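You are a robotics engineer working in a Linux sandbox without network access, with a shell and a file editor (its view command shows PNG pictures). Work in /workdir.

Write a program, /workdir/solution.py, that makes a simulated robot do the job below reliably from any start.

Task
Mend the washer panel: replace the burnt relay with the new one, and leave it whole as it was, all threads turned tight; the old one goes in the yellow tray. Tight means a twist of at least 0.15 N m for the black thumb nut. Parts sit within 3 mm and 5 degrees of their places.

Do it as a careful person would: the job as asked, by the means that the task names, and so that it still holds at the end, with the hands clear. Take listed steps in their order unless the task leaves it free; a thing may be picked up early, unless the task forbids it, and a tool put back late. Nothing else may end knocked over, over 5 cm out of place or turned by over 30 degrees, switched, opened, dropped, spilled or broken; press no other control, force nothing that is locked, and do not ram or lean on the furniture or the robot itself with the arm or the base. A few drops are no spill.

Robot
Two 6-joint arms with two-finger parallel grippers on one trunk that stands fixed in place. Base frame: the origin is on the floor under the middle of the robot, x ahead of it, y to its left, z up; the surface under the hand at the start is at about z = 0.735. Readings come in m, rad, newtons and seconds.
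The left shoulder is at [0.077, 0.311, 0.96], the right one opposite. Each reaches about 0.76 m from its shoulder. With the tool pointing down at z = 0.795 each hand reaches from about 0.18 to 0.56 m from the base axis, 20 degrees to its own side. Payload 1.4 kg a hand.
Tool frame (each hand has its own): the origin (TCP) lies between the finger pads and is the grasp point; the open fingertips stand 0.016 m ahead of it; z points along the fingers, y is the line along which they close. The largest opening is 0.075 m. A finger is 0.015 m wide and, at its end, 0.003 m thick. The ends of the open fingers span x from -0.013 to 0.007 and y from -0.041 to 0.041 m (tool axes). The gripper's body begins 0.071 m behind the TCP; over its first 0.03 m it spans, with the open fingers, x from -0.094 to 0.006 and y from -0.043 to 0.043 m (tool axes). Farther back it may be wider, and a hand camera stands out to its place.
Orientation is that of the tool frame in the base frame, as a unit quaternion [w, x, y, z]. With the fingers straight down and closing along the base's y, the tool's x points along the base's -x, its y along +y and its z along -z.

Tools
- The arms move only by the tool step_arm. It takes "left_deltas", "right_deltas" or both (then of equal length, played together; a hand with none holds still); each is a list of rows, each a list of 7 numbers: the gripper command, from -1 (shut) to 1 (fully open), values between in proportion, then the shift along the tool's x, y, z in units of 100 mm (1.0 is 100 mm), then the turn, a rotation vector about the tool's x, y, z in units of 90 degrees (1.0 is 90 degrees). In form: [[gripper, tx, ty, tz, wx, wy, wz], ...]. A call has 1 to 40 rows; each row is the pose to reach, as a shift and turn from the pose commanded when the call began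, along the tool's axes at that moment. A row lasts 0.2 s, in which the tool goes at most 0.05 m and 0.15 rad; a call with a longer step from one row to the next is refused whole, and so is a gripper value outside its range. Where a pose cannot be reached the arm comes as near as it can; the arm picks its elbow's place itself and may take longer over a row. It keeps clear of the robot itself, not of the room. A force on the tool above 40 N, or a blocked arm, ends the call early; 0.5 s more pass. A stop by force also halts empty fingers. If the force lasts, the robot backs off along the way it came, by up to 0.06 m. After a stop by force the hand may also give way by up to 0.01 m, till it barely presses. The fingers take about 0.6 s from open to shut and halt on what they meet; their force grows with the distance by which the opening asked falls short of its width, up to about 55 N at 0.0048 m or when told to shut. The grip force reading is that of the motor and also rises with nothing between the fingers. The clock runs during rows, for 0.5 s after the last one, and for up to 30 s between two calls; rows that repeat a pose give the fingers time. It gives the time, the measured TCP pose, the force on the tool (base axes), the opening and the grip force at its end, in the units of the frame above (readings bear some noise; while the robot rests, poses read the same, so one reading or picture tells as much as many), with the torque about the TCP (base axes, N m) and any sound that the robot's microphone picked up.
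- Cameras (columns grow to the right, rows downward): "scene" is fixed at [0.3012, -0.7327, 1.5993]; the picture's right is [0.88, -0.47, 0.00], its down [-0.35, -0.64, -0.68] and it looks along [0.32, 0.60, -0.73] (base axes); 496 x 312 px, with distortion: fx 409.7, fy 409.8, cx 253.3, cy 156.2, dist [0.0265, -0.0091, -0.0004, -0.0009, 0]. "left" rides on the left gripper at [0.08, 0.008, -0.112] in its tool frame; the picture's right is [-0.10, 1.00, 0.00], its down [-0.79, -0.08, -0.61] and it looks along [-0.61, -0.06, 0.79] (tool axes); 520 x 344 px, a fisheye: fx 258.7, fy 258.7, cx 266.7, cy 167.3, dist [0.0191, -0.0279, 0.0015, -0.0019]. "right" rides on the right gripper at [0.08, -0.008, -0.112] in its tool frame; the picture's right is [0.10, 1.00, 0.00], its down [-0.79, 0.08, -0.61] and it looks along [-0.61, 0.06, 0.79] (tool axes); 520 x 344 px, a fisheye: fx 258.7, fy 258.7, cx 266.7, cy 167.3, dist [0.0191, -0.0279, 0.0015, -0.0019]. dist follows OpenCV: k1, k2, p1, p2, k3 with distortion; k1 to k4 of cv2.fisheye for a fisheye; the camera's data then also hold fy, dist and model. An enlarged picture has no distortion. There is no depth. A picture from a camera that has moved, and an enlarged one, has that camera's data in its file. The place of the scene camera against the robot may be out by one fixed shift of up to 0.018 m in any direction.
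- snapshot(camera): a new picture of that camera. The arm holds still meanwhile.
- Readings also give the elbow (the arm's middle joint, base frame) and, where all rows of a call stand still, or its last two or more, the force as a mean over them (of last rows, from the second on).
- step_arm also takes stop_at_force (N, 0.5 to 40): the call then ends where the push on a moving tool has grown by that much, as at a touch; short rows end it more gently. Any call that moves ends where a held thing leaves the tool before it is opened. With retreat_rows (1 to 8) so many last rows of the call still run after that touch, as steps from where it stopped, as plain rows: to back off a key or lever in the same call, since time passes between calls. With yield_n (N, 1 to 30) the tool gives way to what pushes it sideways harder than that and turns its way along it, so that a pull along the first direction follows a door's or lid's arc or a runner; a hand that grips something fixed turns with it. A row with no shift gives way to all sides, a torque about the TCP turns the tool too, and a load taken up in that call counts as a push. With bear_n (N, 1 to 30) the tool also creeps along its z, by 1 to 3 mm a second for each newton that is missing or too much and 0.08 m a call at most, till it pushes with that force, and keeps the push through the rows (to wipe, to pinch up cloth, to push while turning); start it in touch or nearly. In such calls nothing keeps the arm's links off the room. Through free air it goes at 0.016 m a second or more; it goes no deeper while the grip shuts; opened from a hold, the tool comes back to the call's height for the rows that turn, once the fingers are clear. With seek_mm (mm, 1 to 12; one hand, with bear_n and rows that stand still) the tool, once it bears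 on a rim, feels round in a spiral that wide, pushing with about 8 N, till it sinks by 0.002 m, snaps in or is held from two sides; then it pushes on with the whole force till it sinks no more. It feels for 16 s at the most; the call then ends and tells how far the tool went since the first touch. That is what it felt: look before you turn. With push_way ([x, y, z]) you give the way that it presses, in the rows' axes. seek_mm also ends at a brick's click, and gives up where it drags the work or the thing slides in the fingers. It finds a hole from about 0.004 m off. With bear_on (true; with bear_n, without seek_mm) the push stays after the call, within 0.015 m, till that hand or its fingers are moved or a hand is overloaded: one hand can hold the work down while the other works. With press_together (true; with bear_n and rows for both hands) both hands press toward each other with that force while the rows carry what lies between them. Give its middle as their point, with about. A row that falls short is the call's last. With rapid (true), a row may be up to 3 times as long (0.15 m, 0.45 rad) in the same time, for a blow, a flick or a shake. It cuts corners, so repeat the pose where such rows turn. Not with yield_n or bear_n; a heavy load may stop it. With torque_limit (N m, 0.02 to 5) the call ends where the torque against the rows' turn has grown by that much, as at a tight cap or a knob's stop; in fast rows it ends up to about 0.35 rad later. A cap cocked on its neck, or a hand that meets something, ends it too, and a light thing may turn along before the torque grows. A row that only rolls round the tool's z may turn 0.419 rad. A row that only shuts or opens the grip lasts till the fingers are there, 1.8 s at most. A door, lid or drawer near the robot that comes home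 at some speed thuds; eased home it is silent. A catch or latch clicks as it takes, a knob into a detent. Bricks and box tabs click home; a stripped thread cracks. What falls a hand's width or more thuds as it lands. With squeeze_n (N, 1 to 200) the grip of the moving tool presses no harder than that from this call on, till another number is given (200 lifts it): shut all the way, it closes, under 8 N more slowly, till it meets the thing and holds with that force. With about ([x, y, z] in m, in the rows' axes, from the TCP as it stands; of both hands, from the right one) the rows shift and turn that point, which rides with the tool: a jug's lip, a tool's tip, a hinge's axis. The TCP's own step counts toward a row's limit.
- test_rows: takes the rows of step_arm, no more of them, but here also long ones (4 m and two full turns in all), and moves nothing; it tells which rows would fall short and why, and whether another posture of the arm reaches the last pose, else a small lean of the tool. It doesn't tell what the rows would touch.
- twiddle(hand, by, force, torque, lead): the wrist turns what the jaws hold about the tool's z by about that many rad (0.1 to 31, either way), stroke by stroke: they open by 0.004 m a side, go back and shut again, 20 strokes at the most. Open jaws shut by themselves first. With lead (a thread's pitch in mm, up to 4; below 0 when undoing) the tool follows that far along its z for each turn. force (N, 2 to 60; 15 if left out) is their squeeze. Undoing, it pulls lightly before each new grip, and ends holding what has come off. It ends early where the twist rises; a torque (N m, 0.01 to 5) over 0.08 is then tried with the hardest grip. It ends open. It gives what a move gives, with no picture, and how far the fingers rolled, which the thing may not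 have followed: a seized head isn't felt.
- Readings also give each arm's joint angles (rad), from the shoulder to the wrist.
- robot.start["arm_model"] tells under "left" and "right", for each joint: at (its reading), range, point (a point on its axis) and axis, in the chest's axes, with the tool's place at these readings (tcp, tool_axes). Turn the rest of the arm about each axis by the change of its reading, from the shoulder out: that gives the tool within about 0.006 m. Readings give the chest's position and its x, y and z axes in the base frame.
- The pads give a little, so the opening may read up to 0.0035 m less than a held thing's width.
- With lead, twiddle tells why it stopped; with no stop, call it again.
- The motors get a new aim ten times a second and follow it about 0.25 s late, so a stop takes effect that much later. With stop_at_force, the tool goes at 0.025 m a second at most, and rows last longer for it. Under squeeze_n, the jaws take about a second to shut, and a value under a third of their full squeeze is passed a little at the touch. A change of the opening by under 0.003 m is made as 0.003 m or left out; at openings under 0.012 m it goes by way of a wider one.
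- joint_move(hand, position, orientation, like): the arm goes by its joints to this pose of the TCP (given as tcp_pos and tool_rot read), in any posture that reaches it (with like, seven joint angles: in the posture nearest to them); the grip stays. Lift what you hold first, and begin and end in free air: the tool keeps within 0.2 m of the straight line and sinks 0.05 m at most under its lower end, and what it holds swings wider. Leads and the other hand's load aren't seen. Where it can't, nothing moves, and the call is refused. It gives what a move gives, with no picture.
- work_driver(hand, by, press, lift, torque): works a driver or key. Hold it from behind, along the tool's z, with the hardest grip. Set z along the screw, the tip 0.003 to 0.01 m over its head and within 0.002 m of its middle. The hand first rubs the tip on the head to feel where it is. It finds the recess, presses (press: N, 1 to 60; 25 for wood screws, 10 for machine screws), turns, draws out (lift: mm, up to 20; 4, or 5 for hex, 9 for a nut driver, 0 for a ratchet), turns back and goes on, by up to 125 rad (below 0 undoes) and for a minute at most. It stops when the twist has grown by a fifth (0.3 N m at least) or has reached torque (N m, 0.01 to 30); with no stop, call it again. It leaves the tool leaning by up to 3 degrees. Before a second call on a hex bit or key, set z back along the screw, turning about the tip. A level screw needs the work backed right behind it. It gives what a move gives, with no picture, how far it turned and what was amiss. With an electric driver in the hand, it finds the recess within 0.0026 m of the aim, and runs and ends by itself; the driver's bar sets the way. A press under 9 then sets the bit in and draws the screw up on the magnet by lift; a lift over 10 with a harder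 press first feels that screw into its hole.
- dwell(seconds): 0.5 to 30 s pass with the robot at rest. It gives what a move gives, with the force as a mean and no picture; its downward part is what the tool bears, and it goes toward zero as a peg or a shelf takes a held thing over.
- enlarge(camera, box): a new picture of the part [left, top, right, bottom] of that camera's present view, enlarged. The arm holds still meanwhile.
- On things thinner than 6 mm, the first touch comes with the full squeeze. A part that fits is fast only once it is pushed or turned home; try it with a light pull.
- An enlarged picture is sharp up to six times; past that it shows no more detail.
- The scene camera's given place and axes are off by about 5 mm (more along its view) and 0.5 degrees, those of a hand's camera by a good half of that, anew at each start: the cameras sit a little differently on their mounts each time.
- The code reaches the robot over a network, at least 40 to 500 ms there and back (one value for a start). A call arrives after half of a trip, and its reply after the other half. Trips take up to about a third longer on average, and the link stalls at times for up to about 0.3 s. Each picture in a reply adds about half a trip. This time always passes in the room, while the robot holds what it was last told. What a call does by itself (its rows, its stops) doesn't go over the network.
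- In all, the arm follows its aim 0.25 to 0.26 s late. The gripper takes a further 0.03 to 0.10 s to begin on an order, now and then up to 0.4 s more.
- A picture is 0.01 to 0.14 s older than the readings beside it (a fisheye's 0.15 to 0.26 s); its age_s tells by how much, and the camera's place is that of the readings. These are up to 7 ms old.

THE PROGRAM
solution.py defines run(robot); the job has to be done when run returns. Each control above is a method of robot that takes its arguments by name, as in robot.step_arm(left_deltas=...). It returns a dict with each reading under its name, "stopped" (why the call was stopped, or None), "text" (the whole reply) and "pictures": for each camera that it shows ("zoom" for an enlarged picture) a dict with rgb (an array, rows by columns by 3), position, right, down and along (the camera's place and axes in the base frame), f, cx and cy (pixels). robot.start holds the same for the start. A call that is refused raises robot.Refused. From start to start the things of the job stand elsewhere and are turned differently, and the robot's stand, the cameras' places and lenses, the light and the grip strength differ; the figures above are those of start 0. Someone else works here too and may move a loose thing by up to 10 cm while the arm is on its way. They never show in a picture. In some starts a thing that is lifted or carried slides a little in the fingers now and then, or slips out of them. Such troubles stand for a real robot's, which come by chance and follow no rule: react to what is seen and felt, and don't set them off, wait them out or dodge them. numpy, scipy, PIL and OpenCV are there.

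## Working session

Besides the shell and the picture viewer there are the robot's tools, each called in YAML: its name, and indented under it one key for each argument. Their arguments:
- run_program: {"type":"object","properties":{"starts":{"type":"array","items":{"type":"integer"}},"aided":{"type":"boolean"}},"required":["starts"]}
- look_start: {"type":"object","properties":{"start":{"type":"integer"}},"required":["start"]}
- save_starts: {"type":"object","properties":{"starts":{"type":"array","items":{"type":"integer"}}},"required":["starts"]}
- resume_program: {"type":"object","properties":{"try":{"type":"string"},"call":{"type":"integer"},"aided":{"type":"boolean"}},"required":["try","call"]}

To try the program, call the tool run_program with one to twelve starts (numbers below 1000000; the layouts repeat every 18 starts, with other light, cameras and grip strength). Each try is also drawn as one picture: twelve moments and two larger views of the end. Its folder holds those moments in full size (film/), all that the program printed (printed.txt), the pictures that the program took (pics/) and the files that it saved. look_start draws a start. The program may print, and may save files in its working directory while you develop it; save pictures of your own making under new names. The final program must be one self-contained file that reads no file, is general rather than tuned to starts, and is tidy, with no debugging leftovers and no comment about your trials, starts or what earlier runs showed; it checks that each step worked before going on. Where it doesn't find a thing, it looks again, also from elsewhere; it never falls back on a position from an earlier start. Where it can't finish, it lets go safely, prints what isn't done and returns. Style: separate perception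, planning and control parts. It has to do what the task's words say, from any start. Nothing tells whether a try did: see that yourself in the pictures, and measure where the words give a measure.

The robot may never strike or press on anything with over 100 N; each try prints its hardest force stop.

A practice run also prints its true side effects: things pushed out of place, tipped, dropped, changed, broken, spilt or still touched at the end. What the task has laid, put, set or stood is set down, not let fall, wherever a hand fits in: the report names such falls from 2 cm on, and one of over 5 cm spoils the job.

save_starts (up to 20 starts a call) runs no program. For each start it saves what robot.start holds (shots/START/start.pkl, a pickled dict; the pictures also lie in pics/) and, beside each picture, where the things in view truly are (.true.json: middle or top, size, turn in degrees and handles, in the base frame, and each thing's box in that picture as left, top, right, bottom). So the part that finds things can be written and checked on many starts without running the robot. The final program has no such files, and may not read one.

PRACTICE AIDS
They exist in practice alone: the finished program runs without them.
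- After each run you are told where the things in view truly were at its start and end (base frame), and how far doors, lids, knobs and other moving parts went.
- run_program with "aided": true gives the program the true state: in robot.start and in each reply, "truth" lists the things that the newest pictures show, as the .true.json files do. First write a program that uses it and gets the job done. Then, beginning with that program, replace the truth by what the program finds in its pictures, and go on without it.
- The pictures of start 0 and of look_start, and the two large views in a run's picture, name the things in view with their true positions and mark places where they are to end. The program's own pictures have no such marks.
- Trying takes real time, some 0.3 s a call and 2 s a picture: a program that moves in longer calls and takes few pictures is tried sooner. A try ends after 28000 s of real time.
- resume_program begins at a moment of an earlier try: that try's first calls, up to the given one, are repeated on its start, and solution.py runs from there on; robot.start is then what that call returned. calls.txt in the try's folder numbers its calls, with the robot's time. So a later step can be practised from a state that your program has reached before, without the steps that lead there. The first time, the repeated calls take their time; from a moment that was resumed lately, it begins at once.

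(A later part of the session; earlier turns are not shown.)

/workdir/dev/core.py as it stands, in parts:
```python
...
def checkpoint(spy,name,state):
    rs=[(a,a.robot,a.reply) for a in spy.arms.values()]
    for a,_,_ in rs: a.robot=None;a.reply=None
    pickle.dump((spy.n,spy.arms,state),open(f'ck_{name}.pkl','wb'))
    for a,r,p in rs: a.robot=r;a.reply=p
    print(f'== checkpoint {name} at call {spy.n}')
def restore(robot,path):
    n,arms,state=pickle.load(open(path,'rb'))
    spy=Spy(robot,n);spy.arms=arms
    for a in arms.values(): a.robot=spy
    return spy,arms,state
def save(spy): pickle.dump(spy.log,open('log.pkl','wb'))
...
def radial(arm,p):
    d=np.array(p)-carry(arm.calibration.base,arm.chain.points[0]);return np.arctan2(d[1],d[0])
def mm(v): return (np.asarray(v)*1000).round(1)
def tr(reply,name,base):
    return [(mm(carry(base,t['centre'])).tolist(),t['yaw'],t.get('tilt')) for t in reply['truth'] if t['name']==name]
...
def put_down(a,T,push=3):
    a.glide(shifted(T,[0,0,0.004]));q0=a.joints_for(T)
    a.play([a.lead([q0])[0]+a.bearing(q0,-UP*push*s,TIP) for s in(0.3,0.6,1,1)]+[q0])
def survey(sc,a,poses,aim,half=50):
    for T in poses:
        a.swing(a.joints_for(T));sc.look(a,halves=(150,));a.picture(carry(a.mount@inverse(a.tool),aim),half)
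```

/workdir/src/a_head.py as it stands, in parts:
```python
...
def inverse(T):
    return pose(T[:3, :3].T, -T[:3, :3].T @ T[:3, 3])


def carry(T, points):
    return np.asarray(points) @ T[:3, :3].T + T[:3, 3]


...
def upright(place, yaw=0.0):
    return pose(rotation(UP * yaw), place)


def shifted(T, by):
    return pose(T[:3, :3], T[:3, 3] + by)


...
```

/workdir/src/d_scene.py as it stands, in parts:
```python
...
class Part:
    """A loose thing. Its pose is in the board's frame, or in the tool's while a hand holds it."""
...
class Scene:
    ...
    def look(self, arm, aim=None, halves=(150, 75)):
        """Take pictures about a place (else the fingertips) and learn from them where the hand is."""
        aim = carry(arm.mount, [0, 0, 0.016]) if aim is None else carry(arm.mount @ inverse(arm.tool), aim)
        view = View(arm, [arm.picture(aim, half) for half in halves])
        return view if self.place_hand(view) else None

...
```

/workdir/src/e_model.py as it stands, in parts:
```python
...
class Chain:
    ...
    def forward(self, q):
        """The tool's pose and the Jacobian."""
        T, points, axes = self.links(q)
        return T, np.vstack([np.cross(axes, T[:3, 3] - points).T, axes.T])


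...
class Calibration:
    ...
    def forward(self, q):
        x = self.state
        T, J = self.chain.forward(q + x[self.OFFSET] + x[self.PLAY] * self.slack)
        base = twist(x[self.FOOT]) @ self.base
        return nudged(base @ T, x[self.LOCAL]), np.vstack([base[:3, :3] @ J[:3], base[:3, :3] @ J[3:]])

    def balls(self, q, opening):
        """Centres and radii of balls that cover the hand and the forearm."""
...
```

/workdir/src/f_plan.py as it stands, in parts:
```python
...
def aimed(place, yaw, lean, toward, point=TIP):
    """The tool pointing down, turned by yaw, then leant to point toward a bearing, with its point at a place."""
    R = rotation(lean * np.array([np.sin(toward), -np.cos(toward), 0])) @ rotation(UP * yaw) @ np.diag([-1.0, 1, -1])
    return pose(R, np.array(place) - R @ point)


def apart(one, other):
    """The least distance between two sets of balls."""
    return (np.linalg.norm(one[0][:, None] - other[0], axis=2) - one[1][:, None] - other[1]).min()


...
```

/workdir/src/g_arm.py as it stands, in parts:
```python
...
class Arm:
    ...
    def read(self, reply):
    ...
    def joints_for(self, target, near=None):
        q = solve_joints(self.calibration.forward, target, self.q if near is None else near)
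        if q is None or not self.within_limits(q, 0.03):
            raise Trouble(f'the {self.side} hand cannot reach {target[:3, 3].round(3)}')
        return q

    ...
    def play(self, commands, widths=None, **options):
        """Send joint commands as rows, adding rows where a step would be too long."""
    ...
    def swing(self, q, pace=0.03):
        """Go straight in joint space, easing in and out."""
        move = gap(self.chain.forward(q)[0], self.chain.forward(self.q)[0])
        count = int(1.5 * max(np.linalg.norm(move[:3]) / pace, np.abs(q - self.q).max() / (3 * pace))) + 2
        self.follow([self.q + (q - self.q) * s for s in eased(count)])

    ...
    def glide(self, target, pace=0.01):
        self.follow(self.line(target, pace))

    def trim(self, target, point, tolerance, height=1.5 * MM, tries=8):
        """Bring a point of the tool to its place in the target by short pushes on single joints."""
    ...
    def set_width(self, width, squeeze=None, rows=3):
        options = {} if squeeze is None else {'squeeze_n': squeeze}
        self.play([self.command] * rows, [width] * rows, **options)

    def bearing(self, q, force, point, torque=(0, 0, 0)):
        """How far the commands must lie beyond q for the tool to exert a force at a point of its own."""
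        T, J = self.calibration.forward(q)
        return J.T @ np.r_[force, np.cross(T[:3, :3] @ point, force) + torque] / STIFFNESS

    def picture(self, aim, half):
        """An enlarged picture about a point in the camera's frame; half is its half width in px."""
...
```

View /tmp/m.png

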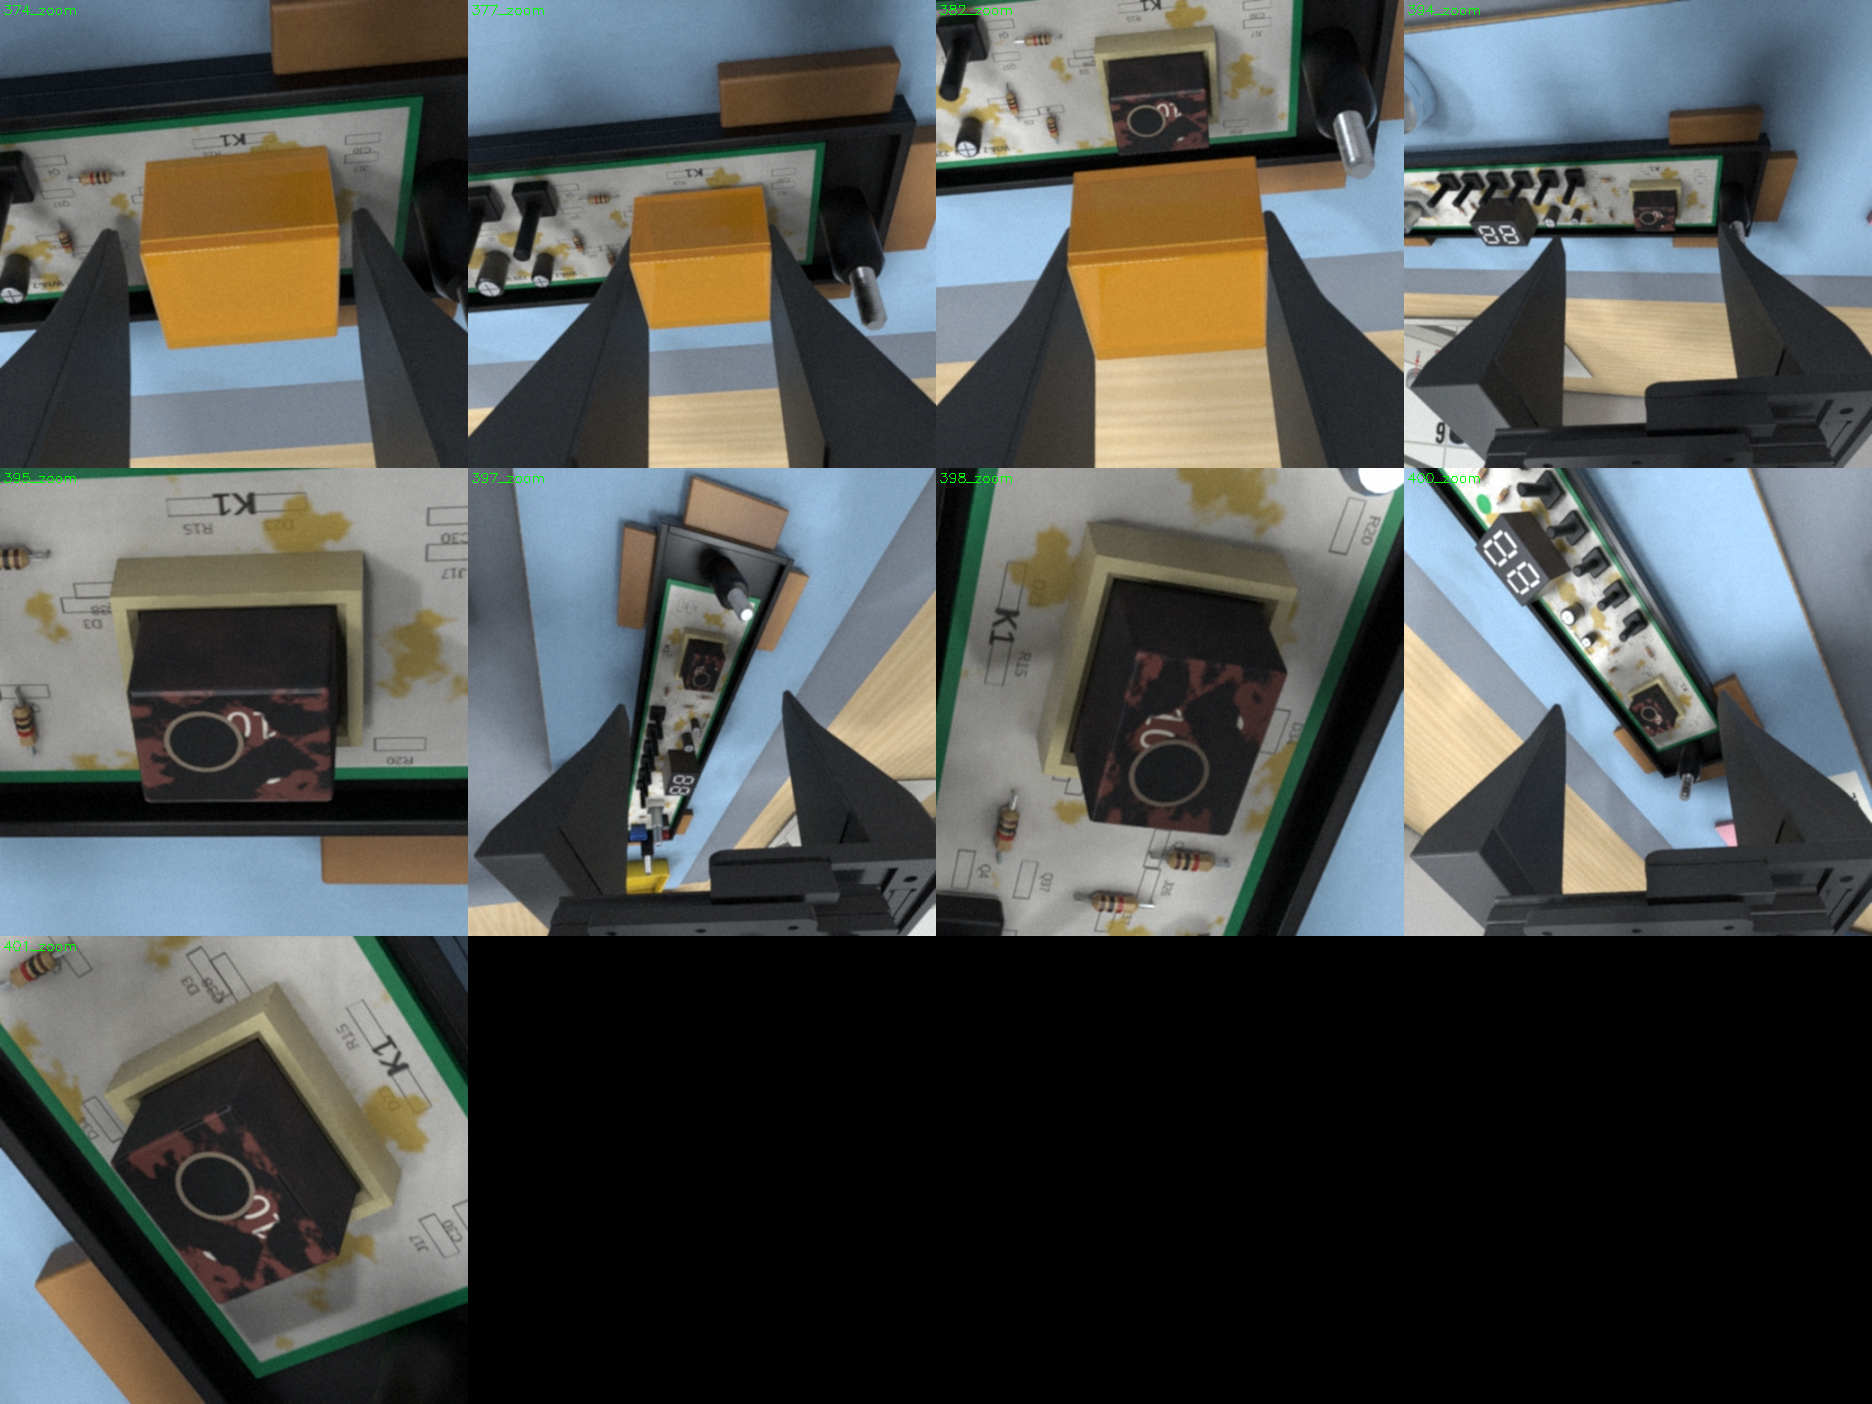

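```bash
cd /workdir; cat > solution.py <<'EOF'
import sys;sys.path.insert(0,'/workdir/dev')
from core import *
def run(robot):
  spy,arms,sc=restore(robot,'/workdir/runs/021_start9/ck_relay.pkl')
  try:
    a=arms['right'];b=arms['left'];base=a.calibration.base;t=time.time()
    sc.housing.solids=INSIDE+PINS+[box((-11,11),(68.5,95.5),(17,26),(185,175,125))]
    sc.old=Part('old',[box((-8, 8), (-10.5, 10.5), (0, 17), (45, 38, 38))],upright([0,0.082,0.019]));sc.parts.append(sc.old)
    H=np.array([0,0.082,0.0295]);T=aimed(H,0,15*DEG,0)
    b.swing(b.joints_for(shifted(T,[0,0,0.04])));b.set_width(0.034,rows=1);sc.look(b);b.glide(shifted(T,[0,0,0.012]));sc.look(b);b.trim(shifted(T,[0,0,0.012]),TIP,0.001)
    b.glide(T);b.trim(T,TIP,0.0007,0.001);sc.look(b);b.trim(T,TIP,0.0007,0.001);print('at',mm(carry(b.tool,TIP)))
    S=np.array([0.008,-0.008,0.042]);ra=radial(a,S);U=aimed(S,-20*DEG,18*DEG,ra+30*DEG)
    print('apart',apart(b.calibration.balls(b.q,0.034),a.calibration.balls(a.joints_for(U),0)))
    a.set_width(0,rows=1)
    a.swing(a.joints_for(shifted(U,[0,-0.04,0.05])));sc.look(a)
    a.glide(shifted(U,[0,0,0.012]));sc.look(a)
    a.glide(shifted(U,[0,0,0.003]));print('miss',mm(gap(U,a.tool)))
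    d=np.array([.1*np.cos(ra),.1*np.sin(ra),-1])
    q0=a.q.copy();a.play([q0+a.bearing(q0,-UP*6,TIP)]*3);q0=a.q.copy();print('touch',mm(carry(a.tool,TIP)))
    if carry(a.tool,TIP)[2]<0.036: return
    a.play([q0+a.bearing(q0,d*F,TIP) for F in np.arange(8,31,2)]);print(a.force,mm(gap(a.chain.forward(a.command)[0],a.chain.forward(a.q)[0])))
    b.set_width(0,50,rows=1);print('open',b.opening)
    q0=b.q.copy();t0=b.tool;t1=a.tool
    for F in(6,10,12,14,16,18,20,22,24,26,28,30):
        b.play([q0+b.bearing(q0,np.array([0,0,F]),np.array([0,0,.01]))]*2);a.read(b.reply)
        print(F,'moved',mm(gap(b.tool,t0)),'force',b.force,'open',b.opening,'helper',mm(gap(a.tool,t1))[:3])
        if gap(b.tool,t0)[2]>0.02: break
    b.glide(shifted(t0,[0,0,0.045]));sc.old.pose=None
    sc.look(b);b.picture(carry(b.mount,TIP),40);a.picture(carry(a.mount@inverse(a.tool),carry(b.tool,TIP)),40)
    a.play([a.q+(a.command-a.q)*s for s in(.7,.4,.1,0)]);a.glide(shifted(a.tool,[0,0,0.02]));a.glide(shifted(a.tool,[-0.07,-0.15,0.08]),0.02)
    checkpoint(spy,'out',sc)
    P=shifted(T,[-0.125,-0.06,-0.019]);b.glide(shifted(P,[0,0,0.08]),0.02);b.glide(shifted(P,[0,0,0.02]));put_down(b,P);b.set_width(0.05,rows=1);b.glide(shifted(P,[0,0,0.1]))
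    print(tr(b.reply,'burnt relay',base))
    survey(sc,b,[aimed([0.0,0.08,.04],0,10*DEG,-0.5),aimed([0.03,0.075,.06],-70*DEG,15*DEG,-0.5),aimed([0.06,0.08,.08],0,25*DEG,-0.5)],[0,.082,.02],30)
    survey(sc,b,[aimed([-0.04,0.21,.04],0,10*DEG,0),aimed([-0.0,0.21,.06],0,10*DEG,0),aimed([-0.05,0.21,.04],1.3,10*DEG,0)],[-0.05,.212,.02],35)
    checkpoint(spy,'new',sc)
  finally: save(spy)
EOF
```

```text
(no output)
```

resume_program:
  try: "021_start9"
  call: 340
  aided: true

```text
start 9: the program ran to its end; ended at 965 s after 80 calls; force stops 0; side effects: none; picture: runs/022_start9/film.png
truly, at the start (base frame, m): white fascia middle [0.48, -0.015, 0.768], turned -90.0 degrees; new relay middle [0.43, 0.197, 0.752], turned -21.0 degrees; black thumb nut middle [0.48, 0.107, 0.787], turned -90.0 degrees; black thumb nut middle [0.48, -0.137, 0.787], turned -90.0 degrees; programme knob middle [0.48, -0.081, 0.789], turned -90.0 degrees; scrap top [0.48, -0.27, 0.748], turned -90.0 degrees; yellow tray middle [0.48, -0.27, 0.755], turned -90.0 degrees; control panel housing middle [0.48, -0.015, 0.768], turned -90.0 degrees; panel kit board middle [0.48, -0.015, 0.743], turned -90.0 degrees; blue t-shirt middle [0.526, 0.467, 0.781], its own corners (two of the hem, then the upper outer ends) [[0.569, 0.565, 0.737], [0.55, 0.533, 0.736], [0.486, 0.564, 0.766], [0.5, 0.563, 0.739]], the middle of its top edge [0.505, 0.408, 0.814], 12% lying open; yellow towel middle [0.509, -0.487, 0.759], its own corners [[0.527, -0.403, 0.738], [0.583, -0.493, 0.74], [0.541, -0.637, 0.748], [0.532, -0.422, 0.775]], 24% lying open
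truly, at the end (base frame, m): amber splash hood middle [0.353, 0.069, 0.746], turned -90.0 degrees; white fascia middle [0.28, -0.019, 0.747], turned -90.0 degrees; new relay middle [0.43, 0.197, 0.752], turned -21.0 degrees; black thumb nut middle [0.345, 0.127, 0.742], turned 122.0 degrees; black thumb nut middle [0.348, -0.188, 0.742], turned 97.0 degrees; programme knob middle [0.418, -0.05, 0.753], turned -91.0 degrees; burnt relay middle [0.355, 0.01, 0.743], turned -90.0 degrees; scrap top [0.48, -0.27, 0.748], turned -90.0 degrees; yellow tray middle [0.48, -0.27, 0.755], turned -90.0 degrees; panel kit board middle [0.48, -0.015, 0.743], turned -90.0 degrees; control panel housing middle [0.481, -0.015, 0.768], turned -90.0 degrees; blue t-shirt middle [0.526, 0.467, 0.781], its own corners (two of the hem, then the upper outer ends) [[0.569, 0.565, 0.737], [0.55, 0.533, 0.736], [0.486, 0.564, 0.766], [0.5, 0.563, 0.739]], the middle of its top edge [0.505, 0.408, 0.814], 12% lying open; yellow towel middle [0.509, -0.487, 0.759], its own corners [[0.527, -0.403, 0.738], [0.583, -0.493, 0.74], [0.541, -0.637, 0.748], [0.532, -0.422, 0.775]], 24% lying open; control panel leaflet middle [0.764, -0.275, 0.868], turned -87.0 degrees
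   look left n=841 share=0.76 surprise [-0.7 -0.4  0.6 -3.7  5.9 -4.6] [0.1  0.13 0.17 1.87 1.44 1.  ]
   look left n=784 share=0.69 surprise [-1.1 -0.5  1.4 -0.7  5.3 -3. ] [0.06 0.09 0.2  1.97 1.54 1.14]
   lost 596 0.5954045954045954
at [-1.1 82.4 28.2]
apart 0.03164177727956511
   look right n=715 share=0.74 surprise [-0.6 -0.2  0.1  3.5 -7.2  3.4] [0.34 0.26 0.15 2.51 3.67 1.17]
   lost 762 0.5699326851159312
miss [ 0.6  0.  -1.8  1.6 -4.6  3.7]
touch [  6.9 -12.1  39.1]
[-0.2  0.6 28.7] [ -49.2  -55.3  -96.9 -266.6  153.4    3.4]
open 0.02
6 moved [ 0.4 -0.1  0.5 -0.7 -1.4  0.2] force [-4.1  2.  -5.1] open 0.02 helper [0.1 0.  0. ]
10 moved [ 0.9  0.2  1.  -1.2 -2.4  1.2] force [ 2.7 -2.9 -8.7] open 0.02 helper [-0.1  0.1 -0. ]
12 moved [ 0.9 -0.   1.5 -1.6 -3.   0.9] force [  3.2  -1.8 -10.4] open 0.02 helper [-0.1  0.1  0.1]
14 moved [ 1.  -0.1  1.8 -1.9 -3.5  1. ] force [ -0.9   0.1 -13.1] open 0.02 helper [-0.1  0.1  0.1]
16 moved [ 1.3 -0.2  2.2 -2.4 -4.5  1.1] force [  1.6  -2.  -13.9] open 0.02 helper [-0.1  0.1  0.1]
18 moved [ 1.5 -0.3  2.8 -2.8 -5.2  1. ] force [  3.8  -2.8 -15.7] open 0.02 helper [-0.1  0.1  0.1]
20 moved [ 1.6 -0.3  3.1 -3.1 -6.   1.2] force [ -0.5   0.1 -18.7] open 0.02 helper [-0.1  0.1  0.1]
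22 moved [ 1.7 -0.6  3.5 -3.4 -6.9  0.6] force [ -2.7   0.9 -18.7] open 0.02 helper [-0.   0.1  0.2]
24 moved [ 2.3 -0.5  4.1 -4.6 -8.8  1.5] force [  0.4  -0.8 -20.1] open 0.02 helper [-0.   0.1  0.2]
   [388] step_arm: None {'heard': 'pop'}
26 moved [  48.   -25.8   87.8 -122.9 -225.5    1.1] force [-3.2  2.  -1.3] open 0.02 helper [ 0.2  0.  -0. ]
   look left n=752 share=0.68 surprise [-1.8 -0.6 -0.4 -0.  -4.4  0.9] [0.11 0.15 0.17 2.09 1.44 1.1 ]
== checkpoint out at call 396
[([-125.0, 25.0, 8.0], -90.0, 0)]
   look left n=471 share=0.78 surprise [-0.1  0.2 -0.1 -2.7 -7.4 -3.7] [0.12 0.17 0.22 2.36 2.44 1.52]
   look left n=263 share=0.71 surprise [-1.   0.2  1.9  6.  -2.7  2.3] [0.27 0.42 0.37 7.73 6.69 1.74]
   look left n=293 share=0.72 surprise [-1.3 -0.8 -1.1  4.4 -6.9  1.7] [0.18 0.25 0.33 4.43 3.06 1.69]
   look left n=239 share=0.80 surprise [ 0.3 -0.9  0.8 -1.8 -2.6  3.1] [0.2  0.36 0.45 4.16 3.03 2.5 ]
   look left n=414 share=0.87 surprise [-0.  -0.2  0.5 -1.6  0.9  2.4] [0.17 0.24 0.26 2.59 3.03 1.05]
   look left n=239 share=0.82 surprise [ 0.7 -1.5  0.5 -2.  -8.1  3.9] [0.34 0.17 0.37 3.02 4.64 2.29]
== checkpoint new at call 420
```

```bash
cd /workdir; ls; ls src dev tools; wc -l src/*.py dev/*.py; ls runs/022_start9/pics | tail -30
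```

```text
dev
pics
runs
shots
solution.py
src
start0
tools
dev:
__pycache__
ba.py
core.py
ctl.py
fit.py
kin.py
logs.py
model.py
vis.py

src:
a_head.py
b_shapes.py
c_edges.py
d_scene.py
e_model.py
f_plan.py
g_arm.py

tools:
last.sh
mont.py
   95 src/a_head.py
   98 src/b_shapes.py
  184 src/c_edges.py
   97 src/d_scene.py
  118 src/e_model.py
   24 src/f_plan.py
  152 src/g_arm.py
   39 dev/ba.py
   78 dev/core.py
   63 dev/ctl.py
  156 dev/fit.py
   43 dev/kin.py
   21 dev/logs.py
   21 dev/model.py
   32 dev/vis.py
 1221 total
455_zoom.json
455_zoom.png
456_zoom.json
456_zoom.png
457_zoom.json
457_zoom.png
469_zoom.json
469_zoom.png
470_zoom.json
470_zoom.png
472_zoom.json
472_zoom.png
473_zoom.json
473_zoom.png
475_zoom.json
475_zoom.png
476_zoom.json
476_zoom.png
478_zoom.json
478_zoom.png
479_zoom.json
479_zoom.png
481_zoom.json
481_zoom.png
482_zoom.json
482_zoom.png
484_zoom.json
484_zoom.png
485_zoom.json
485_zoom.png
```

```bash
cd /workdir; cat src/a_head.py src/b_shapes.py src/c_edges.py
```

```text
"""Mend the washer panel: take it apart, swap the relay and put it together again.

Places are in the kit board's frame: the origin lies on the bench under the middle of the
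panel, x points away from the robot, y to its left and z up. The hand cameras give each
hand's true pose in that frame by matching the edges of a shape model of the kit.
"""
import copy

import cv2
import numpy as np
from scipy.ndimage import gaussian_filter1d
from scipy.spatial import ConvexHull
from scipy.spatial.transform import Rotation

MM = 0.001
DEG = np.pi / 180
UP = np.array([0.0, 0.0, 1.0])


class Trouble(Exception):
    """A step did not work."""


# ======================================================================================
# Geometry
# ======================================================================================

def rotation(vector):
    return Rotation.from_rotvec(vector).as_matrix()


def turn_of(matrix):
    return Rotation.from_matrix(matrix).as_rotvec()


def pose(matrix=None, place=None):
    T = np.eye(4)
    if matrix is not None:
        T[:3, :3] = matrix
    if place is not None:
        T[:3, 3] = place
    return T


def inverse(T):
    return pose(T[:3, :3].T, -T[:3, :3].T @ T[:3, 3])


def carry(T, points):
    return np.asarray(points) @ T[:3, :3].T + T[:3, 3]


def twist(x):
    return pose(rotation(x[3:]), x[:3])


def upright(place, yaw=0.0):
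    return pose(rotation(UP * yaw), place)


def shifted(T, by):
    return pose(T[:3, :3], T[:3, 3] + by)


def nudged(T, x):
    """T moved by x[:3] and turned about its own origin by x[3:], both in the outer axes."""
    return pose(rotation(x[3:]) @ T[:3, :3], T[:3, 3] + x[:3])


def gap(target, T):
    """The nudge that takes T to the target."""
    return np.r_[target[:3, 3] - T[:3, 3], turn_of(target[:3, :3] @ T[:3, :3].T)]


def yaw_of(T):
    return np.arctan2(T[1, 0] - T[0, 1], T[0, 0] + T[1, 1])


def tilt_of(T):
    return np.arccos(np.clip(T[2, 2], -1, 1))


def wrap(angle, period=2 * np.pi):
    return (angle + period / 2) % period - period / 2


def skew(v):
    return np.array([[0, -v[2], v[1]], [v[2], 0, -v[0]], [-v[1], v[0], 0]])


def squared(matrix):
    u, _, vt = np.linalg.svd(matrix)
    return u @ vt


# ======================================================================================
# Shapes of the kit and the gripper (mm)
# ======================================================================================

class Solid:
    """A convex lump of one colour. The edges of a dull one are not matched."""

    def __init__(self, corners, colour, dull=False, name=''):
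        self.points = np.array(corners, float) * MM
        self.colour = np.array(colour, float)
        self.dull = dull
        self.name = name
        hull = ConvexHull(self.points)
        planes, face = np.unique(np.round(hull.equations, 7) + 0.0, axis=0, return_inverse=True)
        self.normals, self.offsets = planes[:, :3], planes[:, 3]
        self.edges = np.array([
            [*np.delete(triangle, k), face[i], face[j]]
            for i, triangle in enumerate(hull.simplices)
            for k, j in enumerate(hull.neighbors[i])
            if i < j and self.normals[face[i]] @ self.normals[face[j]] < 0.9999])
        self.crease = (self.normals[self.edges[:, 2]] * self.normals[self.edges[:, 3]]).sum(1) < 0.8

    def moved(self, T):
        other = copy.copy(self)
        other.points = carry(T, self.points)
        other.normals = self.normals @ T[:3, :3].T
        other.offsets = self.offsets - other.normals @ T[:3, 3]
        return other


def placed(solids, T):
    return [solid.moved(T) for solid in solids]


def box(xs, ys, zs, colour, **more):
    return Solid([(x, y, z) for x in xs for y in ys for z in zs], colour, **more)


def drum(x, y, rings, colour, sides=32, **more):
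    angles = np.arange(sides) * 2 * np.pi / sides
    return Solid([(x + r * np.cos(a), y + r * np.sin(a), z) for r, z in rings for a in angles], colour, **more)


MAT = (125, 132, 150)
BLACK = (35, 35, 38)
SLATE = (38, 44, 54)
BROWN = (150, 108, 72)
STEEL = (190, 193, 198)

BOARD = [box((-80, 80), (-335, 335), (0, 8), (130, 95, 60), dull=True),
         box((-79, 79), (-334, 334), (8, 9), (140, 175, 215), name='board'),
         box((-25, 25), (200, 260), (9, 15), (235, 175, 200), name='pad'),
         box((-76, -60), (175, 285), (9, 9.2), (225, 225, 220), name='label'),
         *[box((-20, 20), (136 * s, 150 * s), (9, 17), BROWN, name='end') for s in (-1, 1)],
         *[box((30 * r, 42 * r), (90 * s, 130 * s), (9, 17), BROWN, name='blk') for r in (-1, 1) for s in (-1, 1)]]
HOUSING = [box((-29, 29), (-135, 135), (9, 21), SLATE, name='housing')]
BUTTONS = (40, 25, 10, -5, -20, -35)
PINS = [drum(0, y, [(3, 40), (3, 56), (2, 57)], (150, 152, 156), sides=16, dull=True) for y in (122, -122, -66)]
INSIDE = [box((-29, 29), (-135, 135), (9, 11), BLACK, name='floor'),
          *[box((26.5 * s, 29 * s), (-135, 135), (9, 21), SLATE, name='wall') for s in (-1, 1)],
          *[box((-29, 29), (132.5 * s, 135 * s), (9, 21), SLATE, name='endwall') for s in (-1, 1)],
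          box((-23, 23), (-115, 115), (15.4, 17), (15, 135, 75), name='green'),
          box((-21, 21), (-113, 113), (17, 17.1), (200, 198, 192), name='white'),
          box((-1, 18), (-21, 5), (17, 42), (52, 50, 50), name='digits'),
          *[box((-19, -9), (y - 5, y + 5), (17, 20.5), BLACK, name='switch') for y in BUTTONS],
          *[drum(-14, y, [(2, 20), (2, 41)], BLACK, sides=8, name='plunger') for y in BUTTONS],
          *[drum(0, y, [(6.5, 11), (6.5, 42)], BLACK, sides=16, name='post') for y in (122, -122)],
          *[drum(x, y, [(3.5, 17), (3.5, top)], BLACK, sides=8, dull=True) for x, y, top in ((9, 34, 28), (9, 19, 31), (12, -88, 29))],
          box((-7, 7), (-73, -59), (17, 24), STEEL, dull=True), drum(0, -66, [(4.5, 24), (4.5, 40)], STEEL, sides=8, dull=True),
          box((7, 20), (-109, -101), (17, 26), (130, 35, 40), name='redc'), box((-16, -1), (-109, -101), (17, 26), (30, 70, 170), name='bluec')]
HOOD = [box((-14, 14), (-16.5, 16.5), (0, 23), (240, 165, 35), name='hood')]
RELAY = [box((-8, 8), (-10.5, 10.5), (0, 17), (95, 45, 45), name='relay')]
FASCIA = [box((-29, 29), (-135, 135), (0, 24), (235, 237, 238), name='fascia'),
          box((-4, 20), (-25, 9), (24, 24.2), (45, 42, 45), name='display'),
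          *[drum(-15, y, [(4.5, 24), (4.5, 24.5)], (125, 155, 200), name='btn') for y in (40, 25, 10, -5, -20)],
          drum(-15, -35, [(4.5, 24), (4.5, 24.5)], (205, 55, 50), name='red')]
NUT = [drum(0, 0, [(12.4, 5), (12.4, 13), (10.5, 14)], BLACK, name='nut'), drum(0, 0, [(8, 0), (8, 5)], BLACK, name='collar')]
KNOB = [drum(0, 0, [(16, 0), (16, 17), (15, 18)], STEEL, name='knob')]

FINGER_TIP = [(6.1, 0, 15.7), (6.1, 2, 15.7), (6.5, 0, 14.7), (6.5, 2.7, 14.7), (-5.5, 0, 16), (-5.5, 2, 16),
              (6, 0.3, -9), (4.7, 7.9, -9), (-29.7, 0.8, -9), (-29.7, 5, -9)]
FINGER_ROOT = [(6, 0.3, -9), (4.7, 7.9, -9), (-29.7, 0.8, -9), (-29.7, 5, -9),
               (6, 3, -52), (6, 30, -52), (-72, 3, -52), (-72, 20, -52)]
FINGERS = {side: [Solid([(x, side * y, z) for x, y, z in corners], BLACK, dull=dull)
                  for corners, dull in ((FINGER_TIP, False), (FINGER_ROOT, True))] for side in (-1, 1)}
PALM = box((-94, 10), (-75, 75), (-110, -50), BLACK, dull=True)
FINGER_BALLS = [(0, 2, 2, 7), (-12, 3, -4, 7), (-2, 4, -14, 9), (-22, 4, -14, 8), (-4, 7, -32, 12), (-26, 6, -32, 12),
                (-46, 6, -34, 11), (-8, 11, -56, 16), (-36, 11, -56, 16), (-64, 10, -56, 16), (-90, 8, -58, 13)]
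BODY_BALLS = [*[(x, y, -78, 16) for x in (-6, -44, -84) for y in (-30, 30)], (-88, 0, -96, 16),
              (-44, 0, -100, 31), (-44, 0, -132, 32), (80, 0, -115, 24), (45, 0, -120, 10), (10, 0, -120, 10)]


def gripper(opening):
    """The gripper's solids in the tool's frame."""
    return [PALM] + [solid.moved(pose(None, [0, side * opening / 2, 0]))
                     for side, solids in FINGERS.items() for solid in solids]


# ======================================================================================
# Perception: matching shapes to pictures (all in the camera's frame)
# ======================================================================================

class Picture:
    """An enlarged, hence undistorted, picture."""

    def __init__(self, data):
        self.rgb = data['rgb'].astype(np.float32)
        self.f = data['f']
        self.centre = np.array([data['cx'], data['cy']])
        self.size = np.array(self.rgb.shape[1::-1])
        self.camera = camera_pose(data)

    def pixels(self, points):
        return points[..., :2] / points[..., 2:] * self.f + self.centre

    def rays(self, pixels):
        return np.c_[(pixels - self.centre) / self.f, np.ones(len(pixels))]

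    def colours(self, pixels):
        pixels = pixels.astype(np.float32)
        return cv2.remap(self.rgb, pixels[..., 0], pixels[..., 1], cv2.INTER_LINEAR,
                         borderMode=cv2.BORDER_REPLICATE)


def camera_pose(data):
    return pose(squared(np.array([data['right'], data['down'], data['along']]).T), data['position'])


def cast(solids, rays):
    """Depth, index of the solid (-1 for none) and face normal that each ray meets."""
    depth, which, normal = np.full(len(rays), np.inf), np.full(len(rays), -1), np.zeros((len(rays), 3))
    for i, solid in enumerate(solids):
        z = solid.points[:, 2:]
        if z.max() < 0.01:
            continue
        near = np.arange(len(rays))
        if z.min() > 0.01:
            seen = solid.points[:, :2] / z
            near = near[((rays[:, :2] >= seen.min(0)) & (rays[:, :2] <= seen.max(0))).all(1)]
        if not len(near):
            continue
        slope = rays[near] @ solid.normals.T
        t = -solid.offsets / np.where(np.abs(slope) < 1e-12, 1e-12, slope)
        entries = np.where(slope < 0, t, -np.inf)
        face, entry = entries.argmax(1), entries.max(1)
        hit = (entry <= np.where(slope < 0, np.inf, t).min(1)) & (entry > 0) & (entry < depth[near])
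        near = near[hit]
        depth[near], which[near], normal[near] = entry[hit], i, solid.normals[face[hit]]
    return depth, which, normal


def shade(solids, which, normal, up):
    colours = np.array([solid.colour for solid in solids] + [MAT])
    return colours[which] * np.where(which < 0, 1, 0.68 + 0.32 * (normal @ up))[:, None]


def outline(picture, solids, others, up, step=7.0):
    """Points on the solids' visible edges, their normals in the picture and the colour step there."""
    points, ways, owner, eid = [np.zeros((0, 3))], [np.zeros((0, 3))], [np.zeros(0, int)], [np.zeros(0, int)]
    for i, solid in enumerate(solids):
        if solid.dull:
            continue
        front = solid.offsets[solid.edges[:, 2:]] > 0
        shown = (front[:, 0] != front[:, 1]) | (front[:, 0] & solid.crease)
        a, b = solid.points[solid.edges[shown, 0]], solid.points[solid.edges[shown, 1]]
        if not len(a):
            continue
        length = np.linalg.norm(b - a, axis=1) * picture.f / np.maximum((a[:, 2] + b[:, 2]) / 2, 0.12)
        ends = np.cumsum(length)
        marks = np.arange(step / 2, ends[-1], step)
        k = np.searchsorted(ends, marks)
        points.append(b[k] + (a - b)[k] * ((ends[k] - marks) / length[k])[:, None])
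        ways.append((b - a)[k])
        owner.append(np.full(len(k), i))
        eid.append(np.flatnonzero(shown)[k])
    points, ways, owner, eid = np.vstack(points), np.vstack(ways), np.concatenate(owner), np.concatenate(eid)
    pixels = picture.pixels(points)
    keep = (points[:, 2] > 0.04) & ((pixels > 4) & (pixels < picture.size - 5)).all(1)
    points, ways, owner, pixels, eid = points[keep], ways[keep], owner[keep], pixels[keep], eid[keep]
    along = ways[:, :2] - points[:, :2] / points[:, 2:] * ways[:, 2:]
    normals = along[:, ::-1] * [-1, 1] / (np.linalg.norm(along, axis=1)[:, None] + 1e-12)
    probes = pixels + np.array([-2.5, -0.15, 0.15, 2.5])[:, None, None] * normals
    everything = solids + others
    depth, which, faces = cast(everything, picture.rays(probes.reshape(-1, 2)))
    colour = shade(everything, which, faces, up).reshape(4, -1, 3)
    behind = depth.reshape(4, -1)[1:3] - points[:, 2]
    seen = ((which.reshape(4, -1)[1:3] == owner) & (behind < MM)).any(0) & (behind.min(0) > -MM)
    steps = np.linalg.norm(np.diff(colour, axis=0), axis=2)
    keep = seen & (steps[0] < 25) & (steps[1] > 40) & (steps[2] < 25)
    outline.last = dict(own=owner[keep], eid=eid[keep])
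    return points[keep], normals[keep], (colour[2] - colour[1])[keep]


def find_edges(picture, pixels, normals, jumps, reach):
    """How far along each normal the expected colour step lies, and how well it shows (0 to 1)."""
    offsets = np.arange(-reach - 4, reach + 4.1)
    line = pixels[:, None] + offsets[None, :, None] * normals[:, None]
    aside = (normals[:, ::-1] * [1, -1])[:, None]
    profile = sum(picture.colours(line + k * aside) for k in range(-2, 3)) / 5
    slope = gaussian_filter1d(profile, 1.1, axis=1, order=1)[:, 3:-3]
    offsets = offsets[4:-4]
    size = np.linalg.norm(jumps, axis=1)[:, None]
    rise = np.einsum('nrc,nc->nr', slope, jumps / size)
    before, here, after = rise[:, :-2], rise[:, 1:-1], rise[:, 2:]
    likeness = here / (np.linalg.norm(slope[:, 1:-1], axis=2) + 1e-6)
    strength = np.clip(here / (0.12 * size), 0, 1)
    peak = (here >= before) & (here > after) & (likeness > 0.55) & (here > 2) & (strength > 0.25)
    score = peak * strength * likeness * np.exp(-0.5 * (offsets / reach) ** 2)
    best = np.arange(len(pixels)), score.argmax(1)
    a, b, c = before[best], here[best], after[best]
    found = score[best] > 0
    distance = offsets[best[1]] + 0.5 * (a - c) / np.minimum(a - 2 * b + c, -1e-6)
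    return distance * found, strength[best] * found


class Match:
    """A fitted pose; count edge points, a share of all that should show, agree with it."""

    def __init__(self, T, count=0, share=0.0, spread=None):
        self.pose, self.count, self.share, self.spread = T, count, share, spread


def fit_shape(pictures, solids, T, others, up, freedom, reaches=(10, 6, 3, 3), pivot=None, step=7.0):
    """Refine the pose T of a shape. Freedom is how far it may stray along and about the pivot's axes."""
    pivot = np.eye(4) if pivot is None else pivot
    prior, moved = np.diag(1 / np.array(freedom, float) ** 2), np.zeros(6)
    for reach in reaches:
        shape, frame, rows = placed(solids, T), T @ pivot, []
        fit_shape.last = []
        for picture in pictures:
            points, normals, jumps = outline(picture, shape, others, up, step)
            if not len(points):
                continue
            span = max(3, round(reach * (picture.f / pictures[0].f) ** 0.7))
            distance, weight = find_edges(picture, picture.pixels(points), normals, jumps, span)
            pull = np.c_[normals, -(normals * points[:, :2]).sum(1) / points[:, 2]] * (picture.f / points[:, 2:])
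            rows.append(np.c_[pull @ frame[:3, :3], np.cross(points - frame[:3, 3], pull) @ frame[:3, :3],
                              distance, weight, np.full(len(points), span)])
            fit_shape.last.append(dict(outline.last, X=points, g=pull, d=distance, q=weight, pic=picture, T=T, jump=jumps))
        if not rows:
            return Match(T)
        rows = np.vstack(rows)
        J, (distance, weight, span) = rows[:, :6], rows[:, 6:].T
        change = np.zeros(6)
        for width in np.geomspace(0.6, 0.15, 8):
            trust = 0.4 * weight / (1 + ((distance - J @ change) / np.maximum(width * span, 0.7)) ** 2) ** 2
            information = J.T @ (J * trust[:, None]) + prior
            change = np.linalg.solve(information, J.T @ (trust * distance) - prior @ moved)
        moved += change
        T = frame @ twist(change) @ inverse(pivot)
    good = (weight > 0) & (np.abs(distance - J @ change) < 1.3)
    return Match(T, int(good.sum()), float(good.mean()), np.linalg.inv(information))


def sweep(picture, solids, T, others, up, frame, ranges, keep=1, blur=2.5, step=12.0):
    """Try a grid of shifts and turns in the given frame; the poses whose edges match best."""
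    points, normals, jumps = outline(picture, placed(solids, T), others, up, step)
    if not len(points):
        return [T]
    soft = cv2.GaussianBlur(picture.rgb, (0, 0), blur)
    slopes = np.concatenate([cv2.Sobel(soft, -1, 1, 0), cv2.Sobel(soft, -1, 0, 1)], 2) / 8
    slopes /= np.linalg.norm(slopes, axis=2, keepdims=True) + 3
    jumps = jumps / np.linalg.norm(jumps, axis=1)[:, None]
    wanted = np.c_[normals[:, :1] * jumps, normals[:, 1:] * jumps].astype(np.float32)
    cells = np.stack(np.meshgrid(*[np.arange(np.size(r)) for r in ranges], indexing='ij'), -1).reshape(-1, 6)
    grid = np.stack([np.atleast_1d(r)[c] for r, c in zip(ranges, cells.T)], 1).astype(float)
    local, scores = carry(inverse(frame), points), []
    for part in np.array_split(grid, len(grid) // 500 + 1):
        tried = carry(frame, local @ rotation(part[:, 3:]).transpose(0, 2, 1) + part[:, None, :3])
        pixels = np.rint(picture.pixels(tried)).astype(int)
        inside = ((pixels >= 0) & (pixels < picture.size)).all(2)
        pixels = np.clip(pixels, 0, picture.size - 1)
        agreement = np.einsum('knc,nc->kn', slopes[pixels[..., 1], pixels[..., 0]], wanted)
        scores.append((np.maximum(agreement, 0) ** 2 * inside).mean(1))
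    scores, poses = np.concatenate(scores), []
    for _ in range(keep):
        best = scores.argmax()
        poses.append(frame @ twist(grid[best]) @ inverse(frame) @ T)
        scores[np.abs(cells - cells[best]).max(1) <= 2] = -1
    return poses
```

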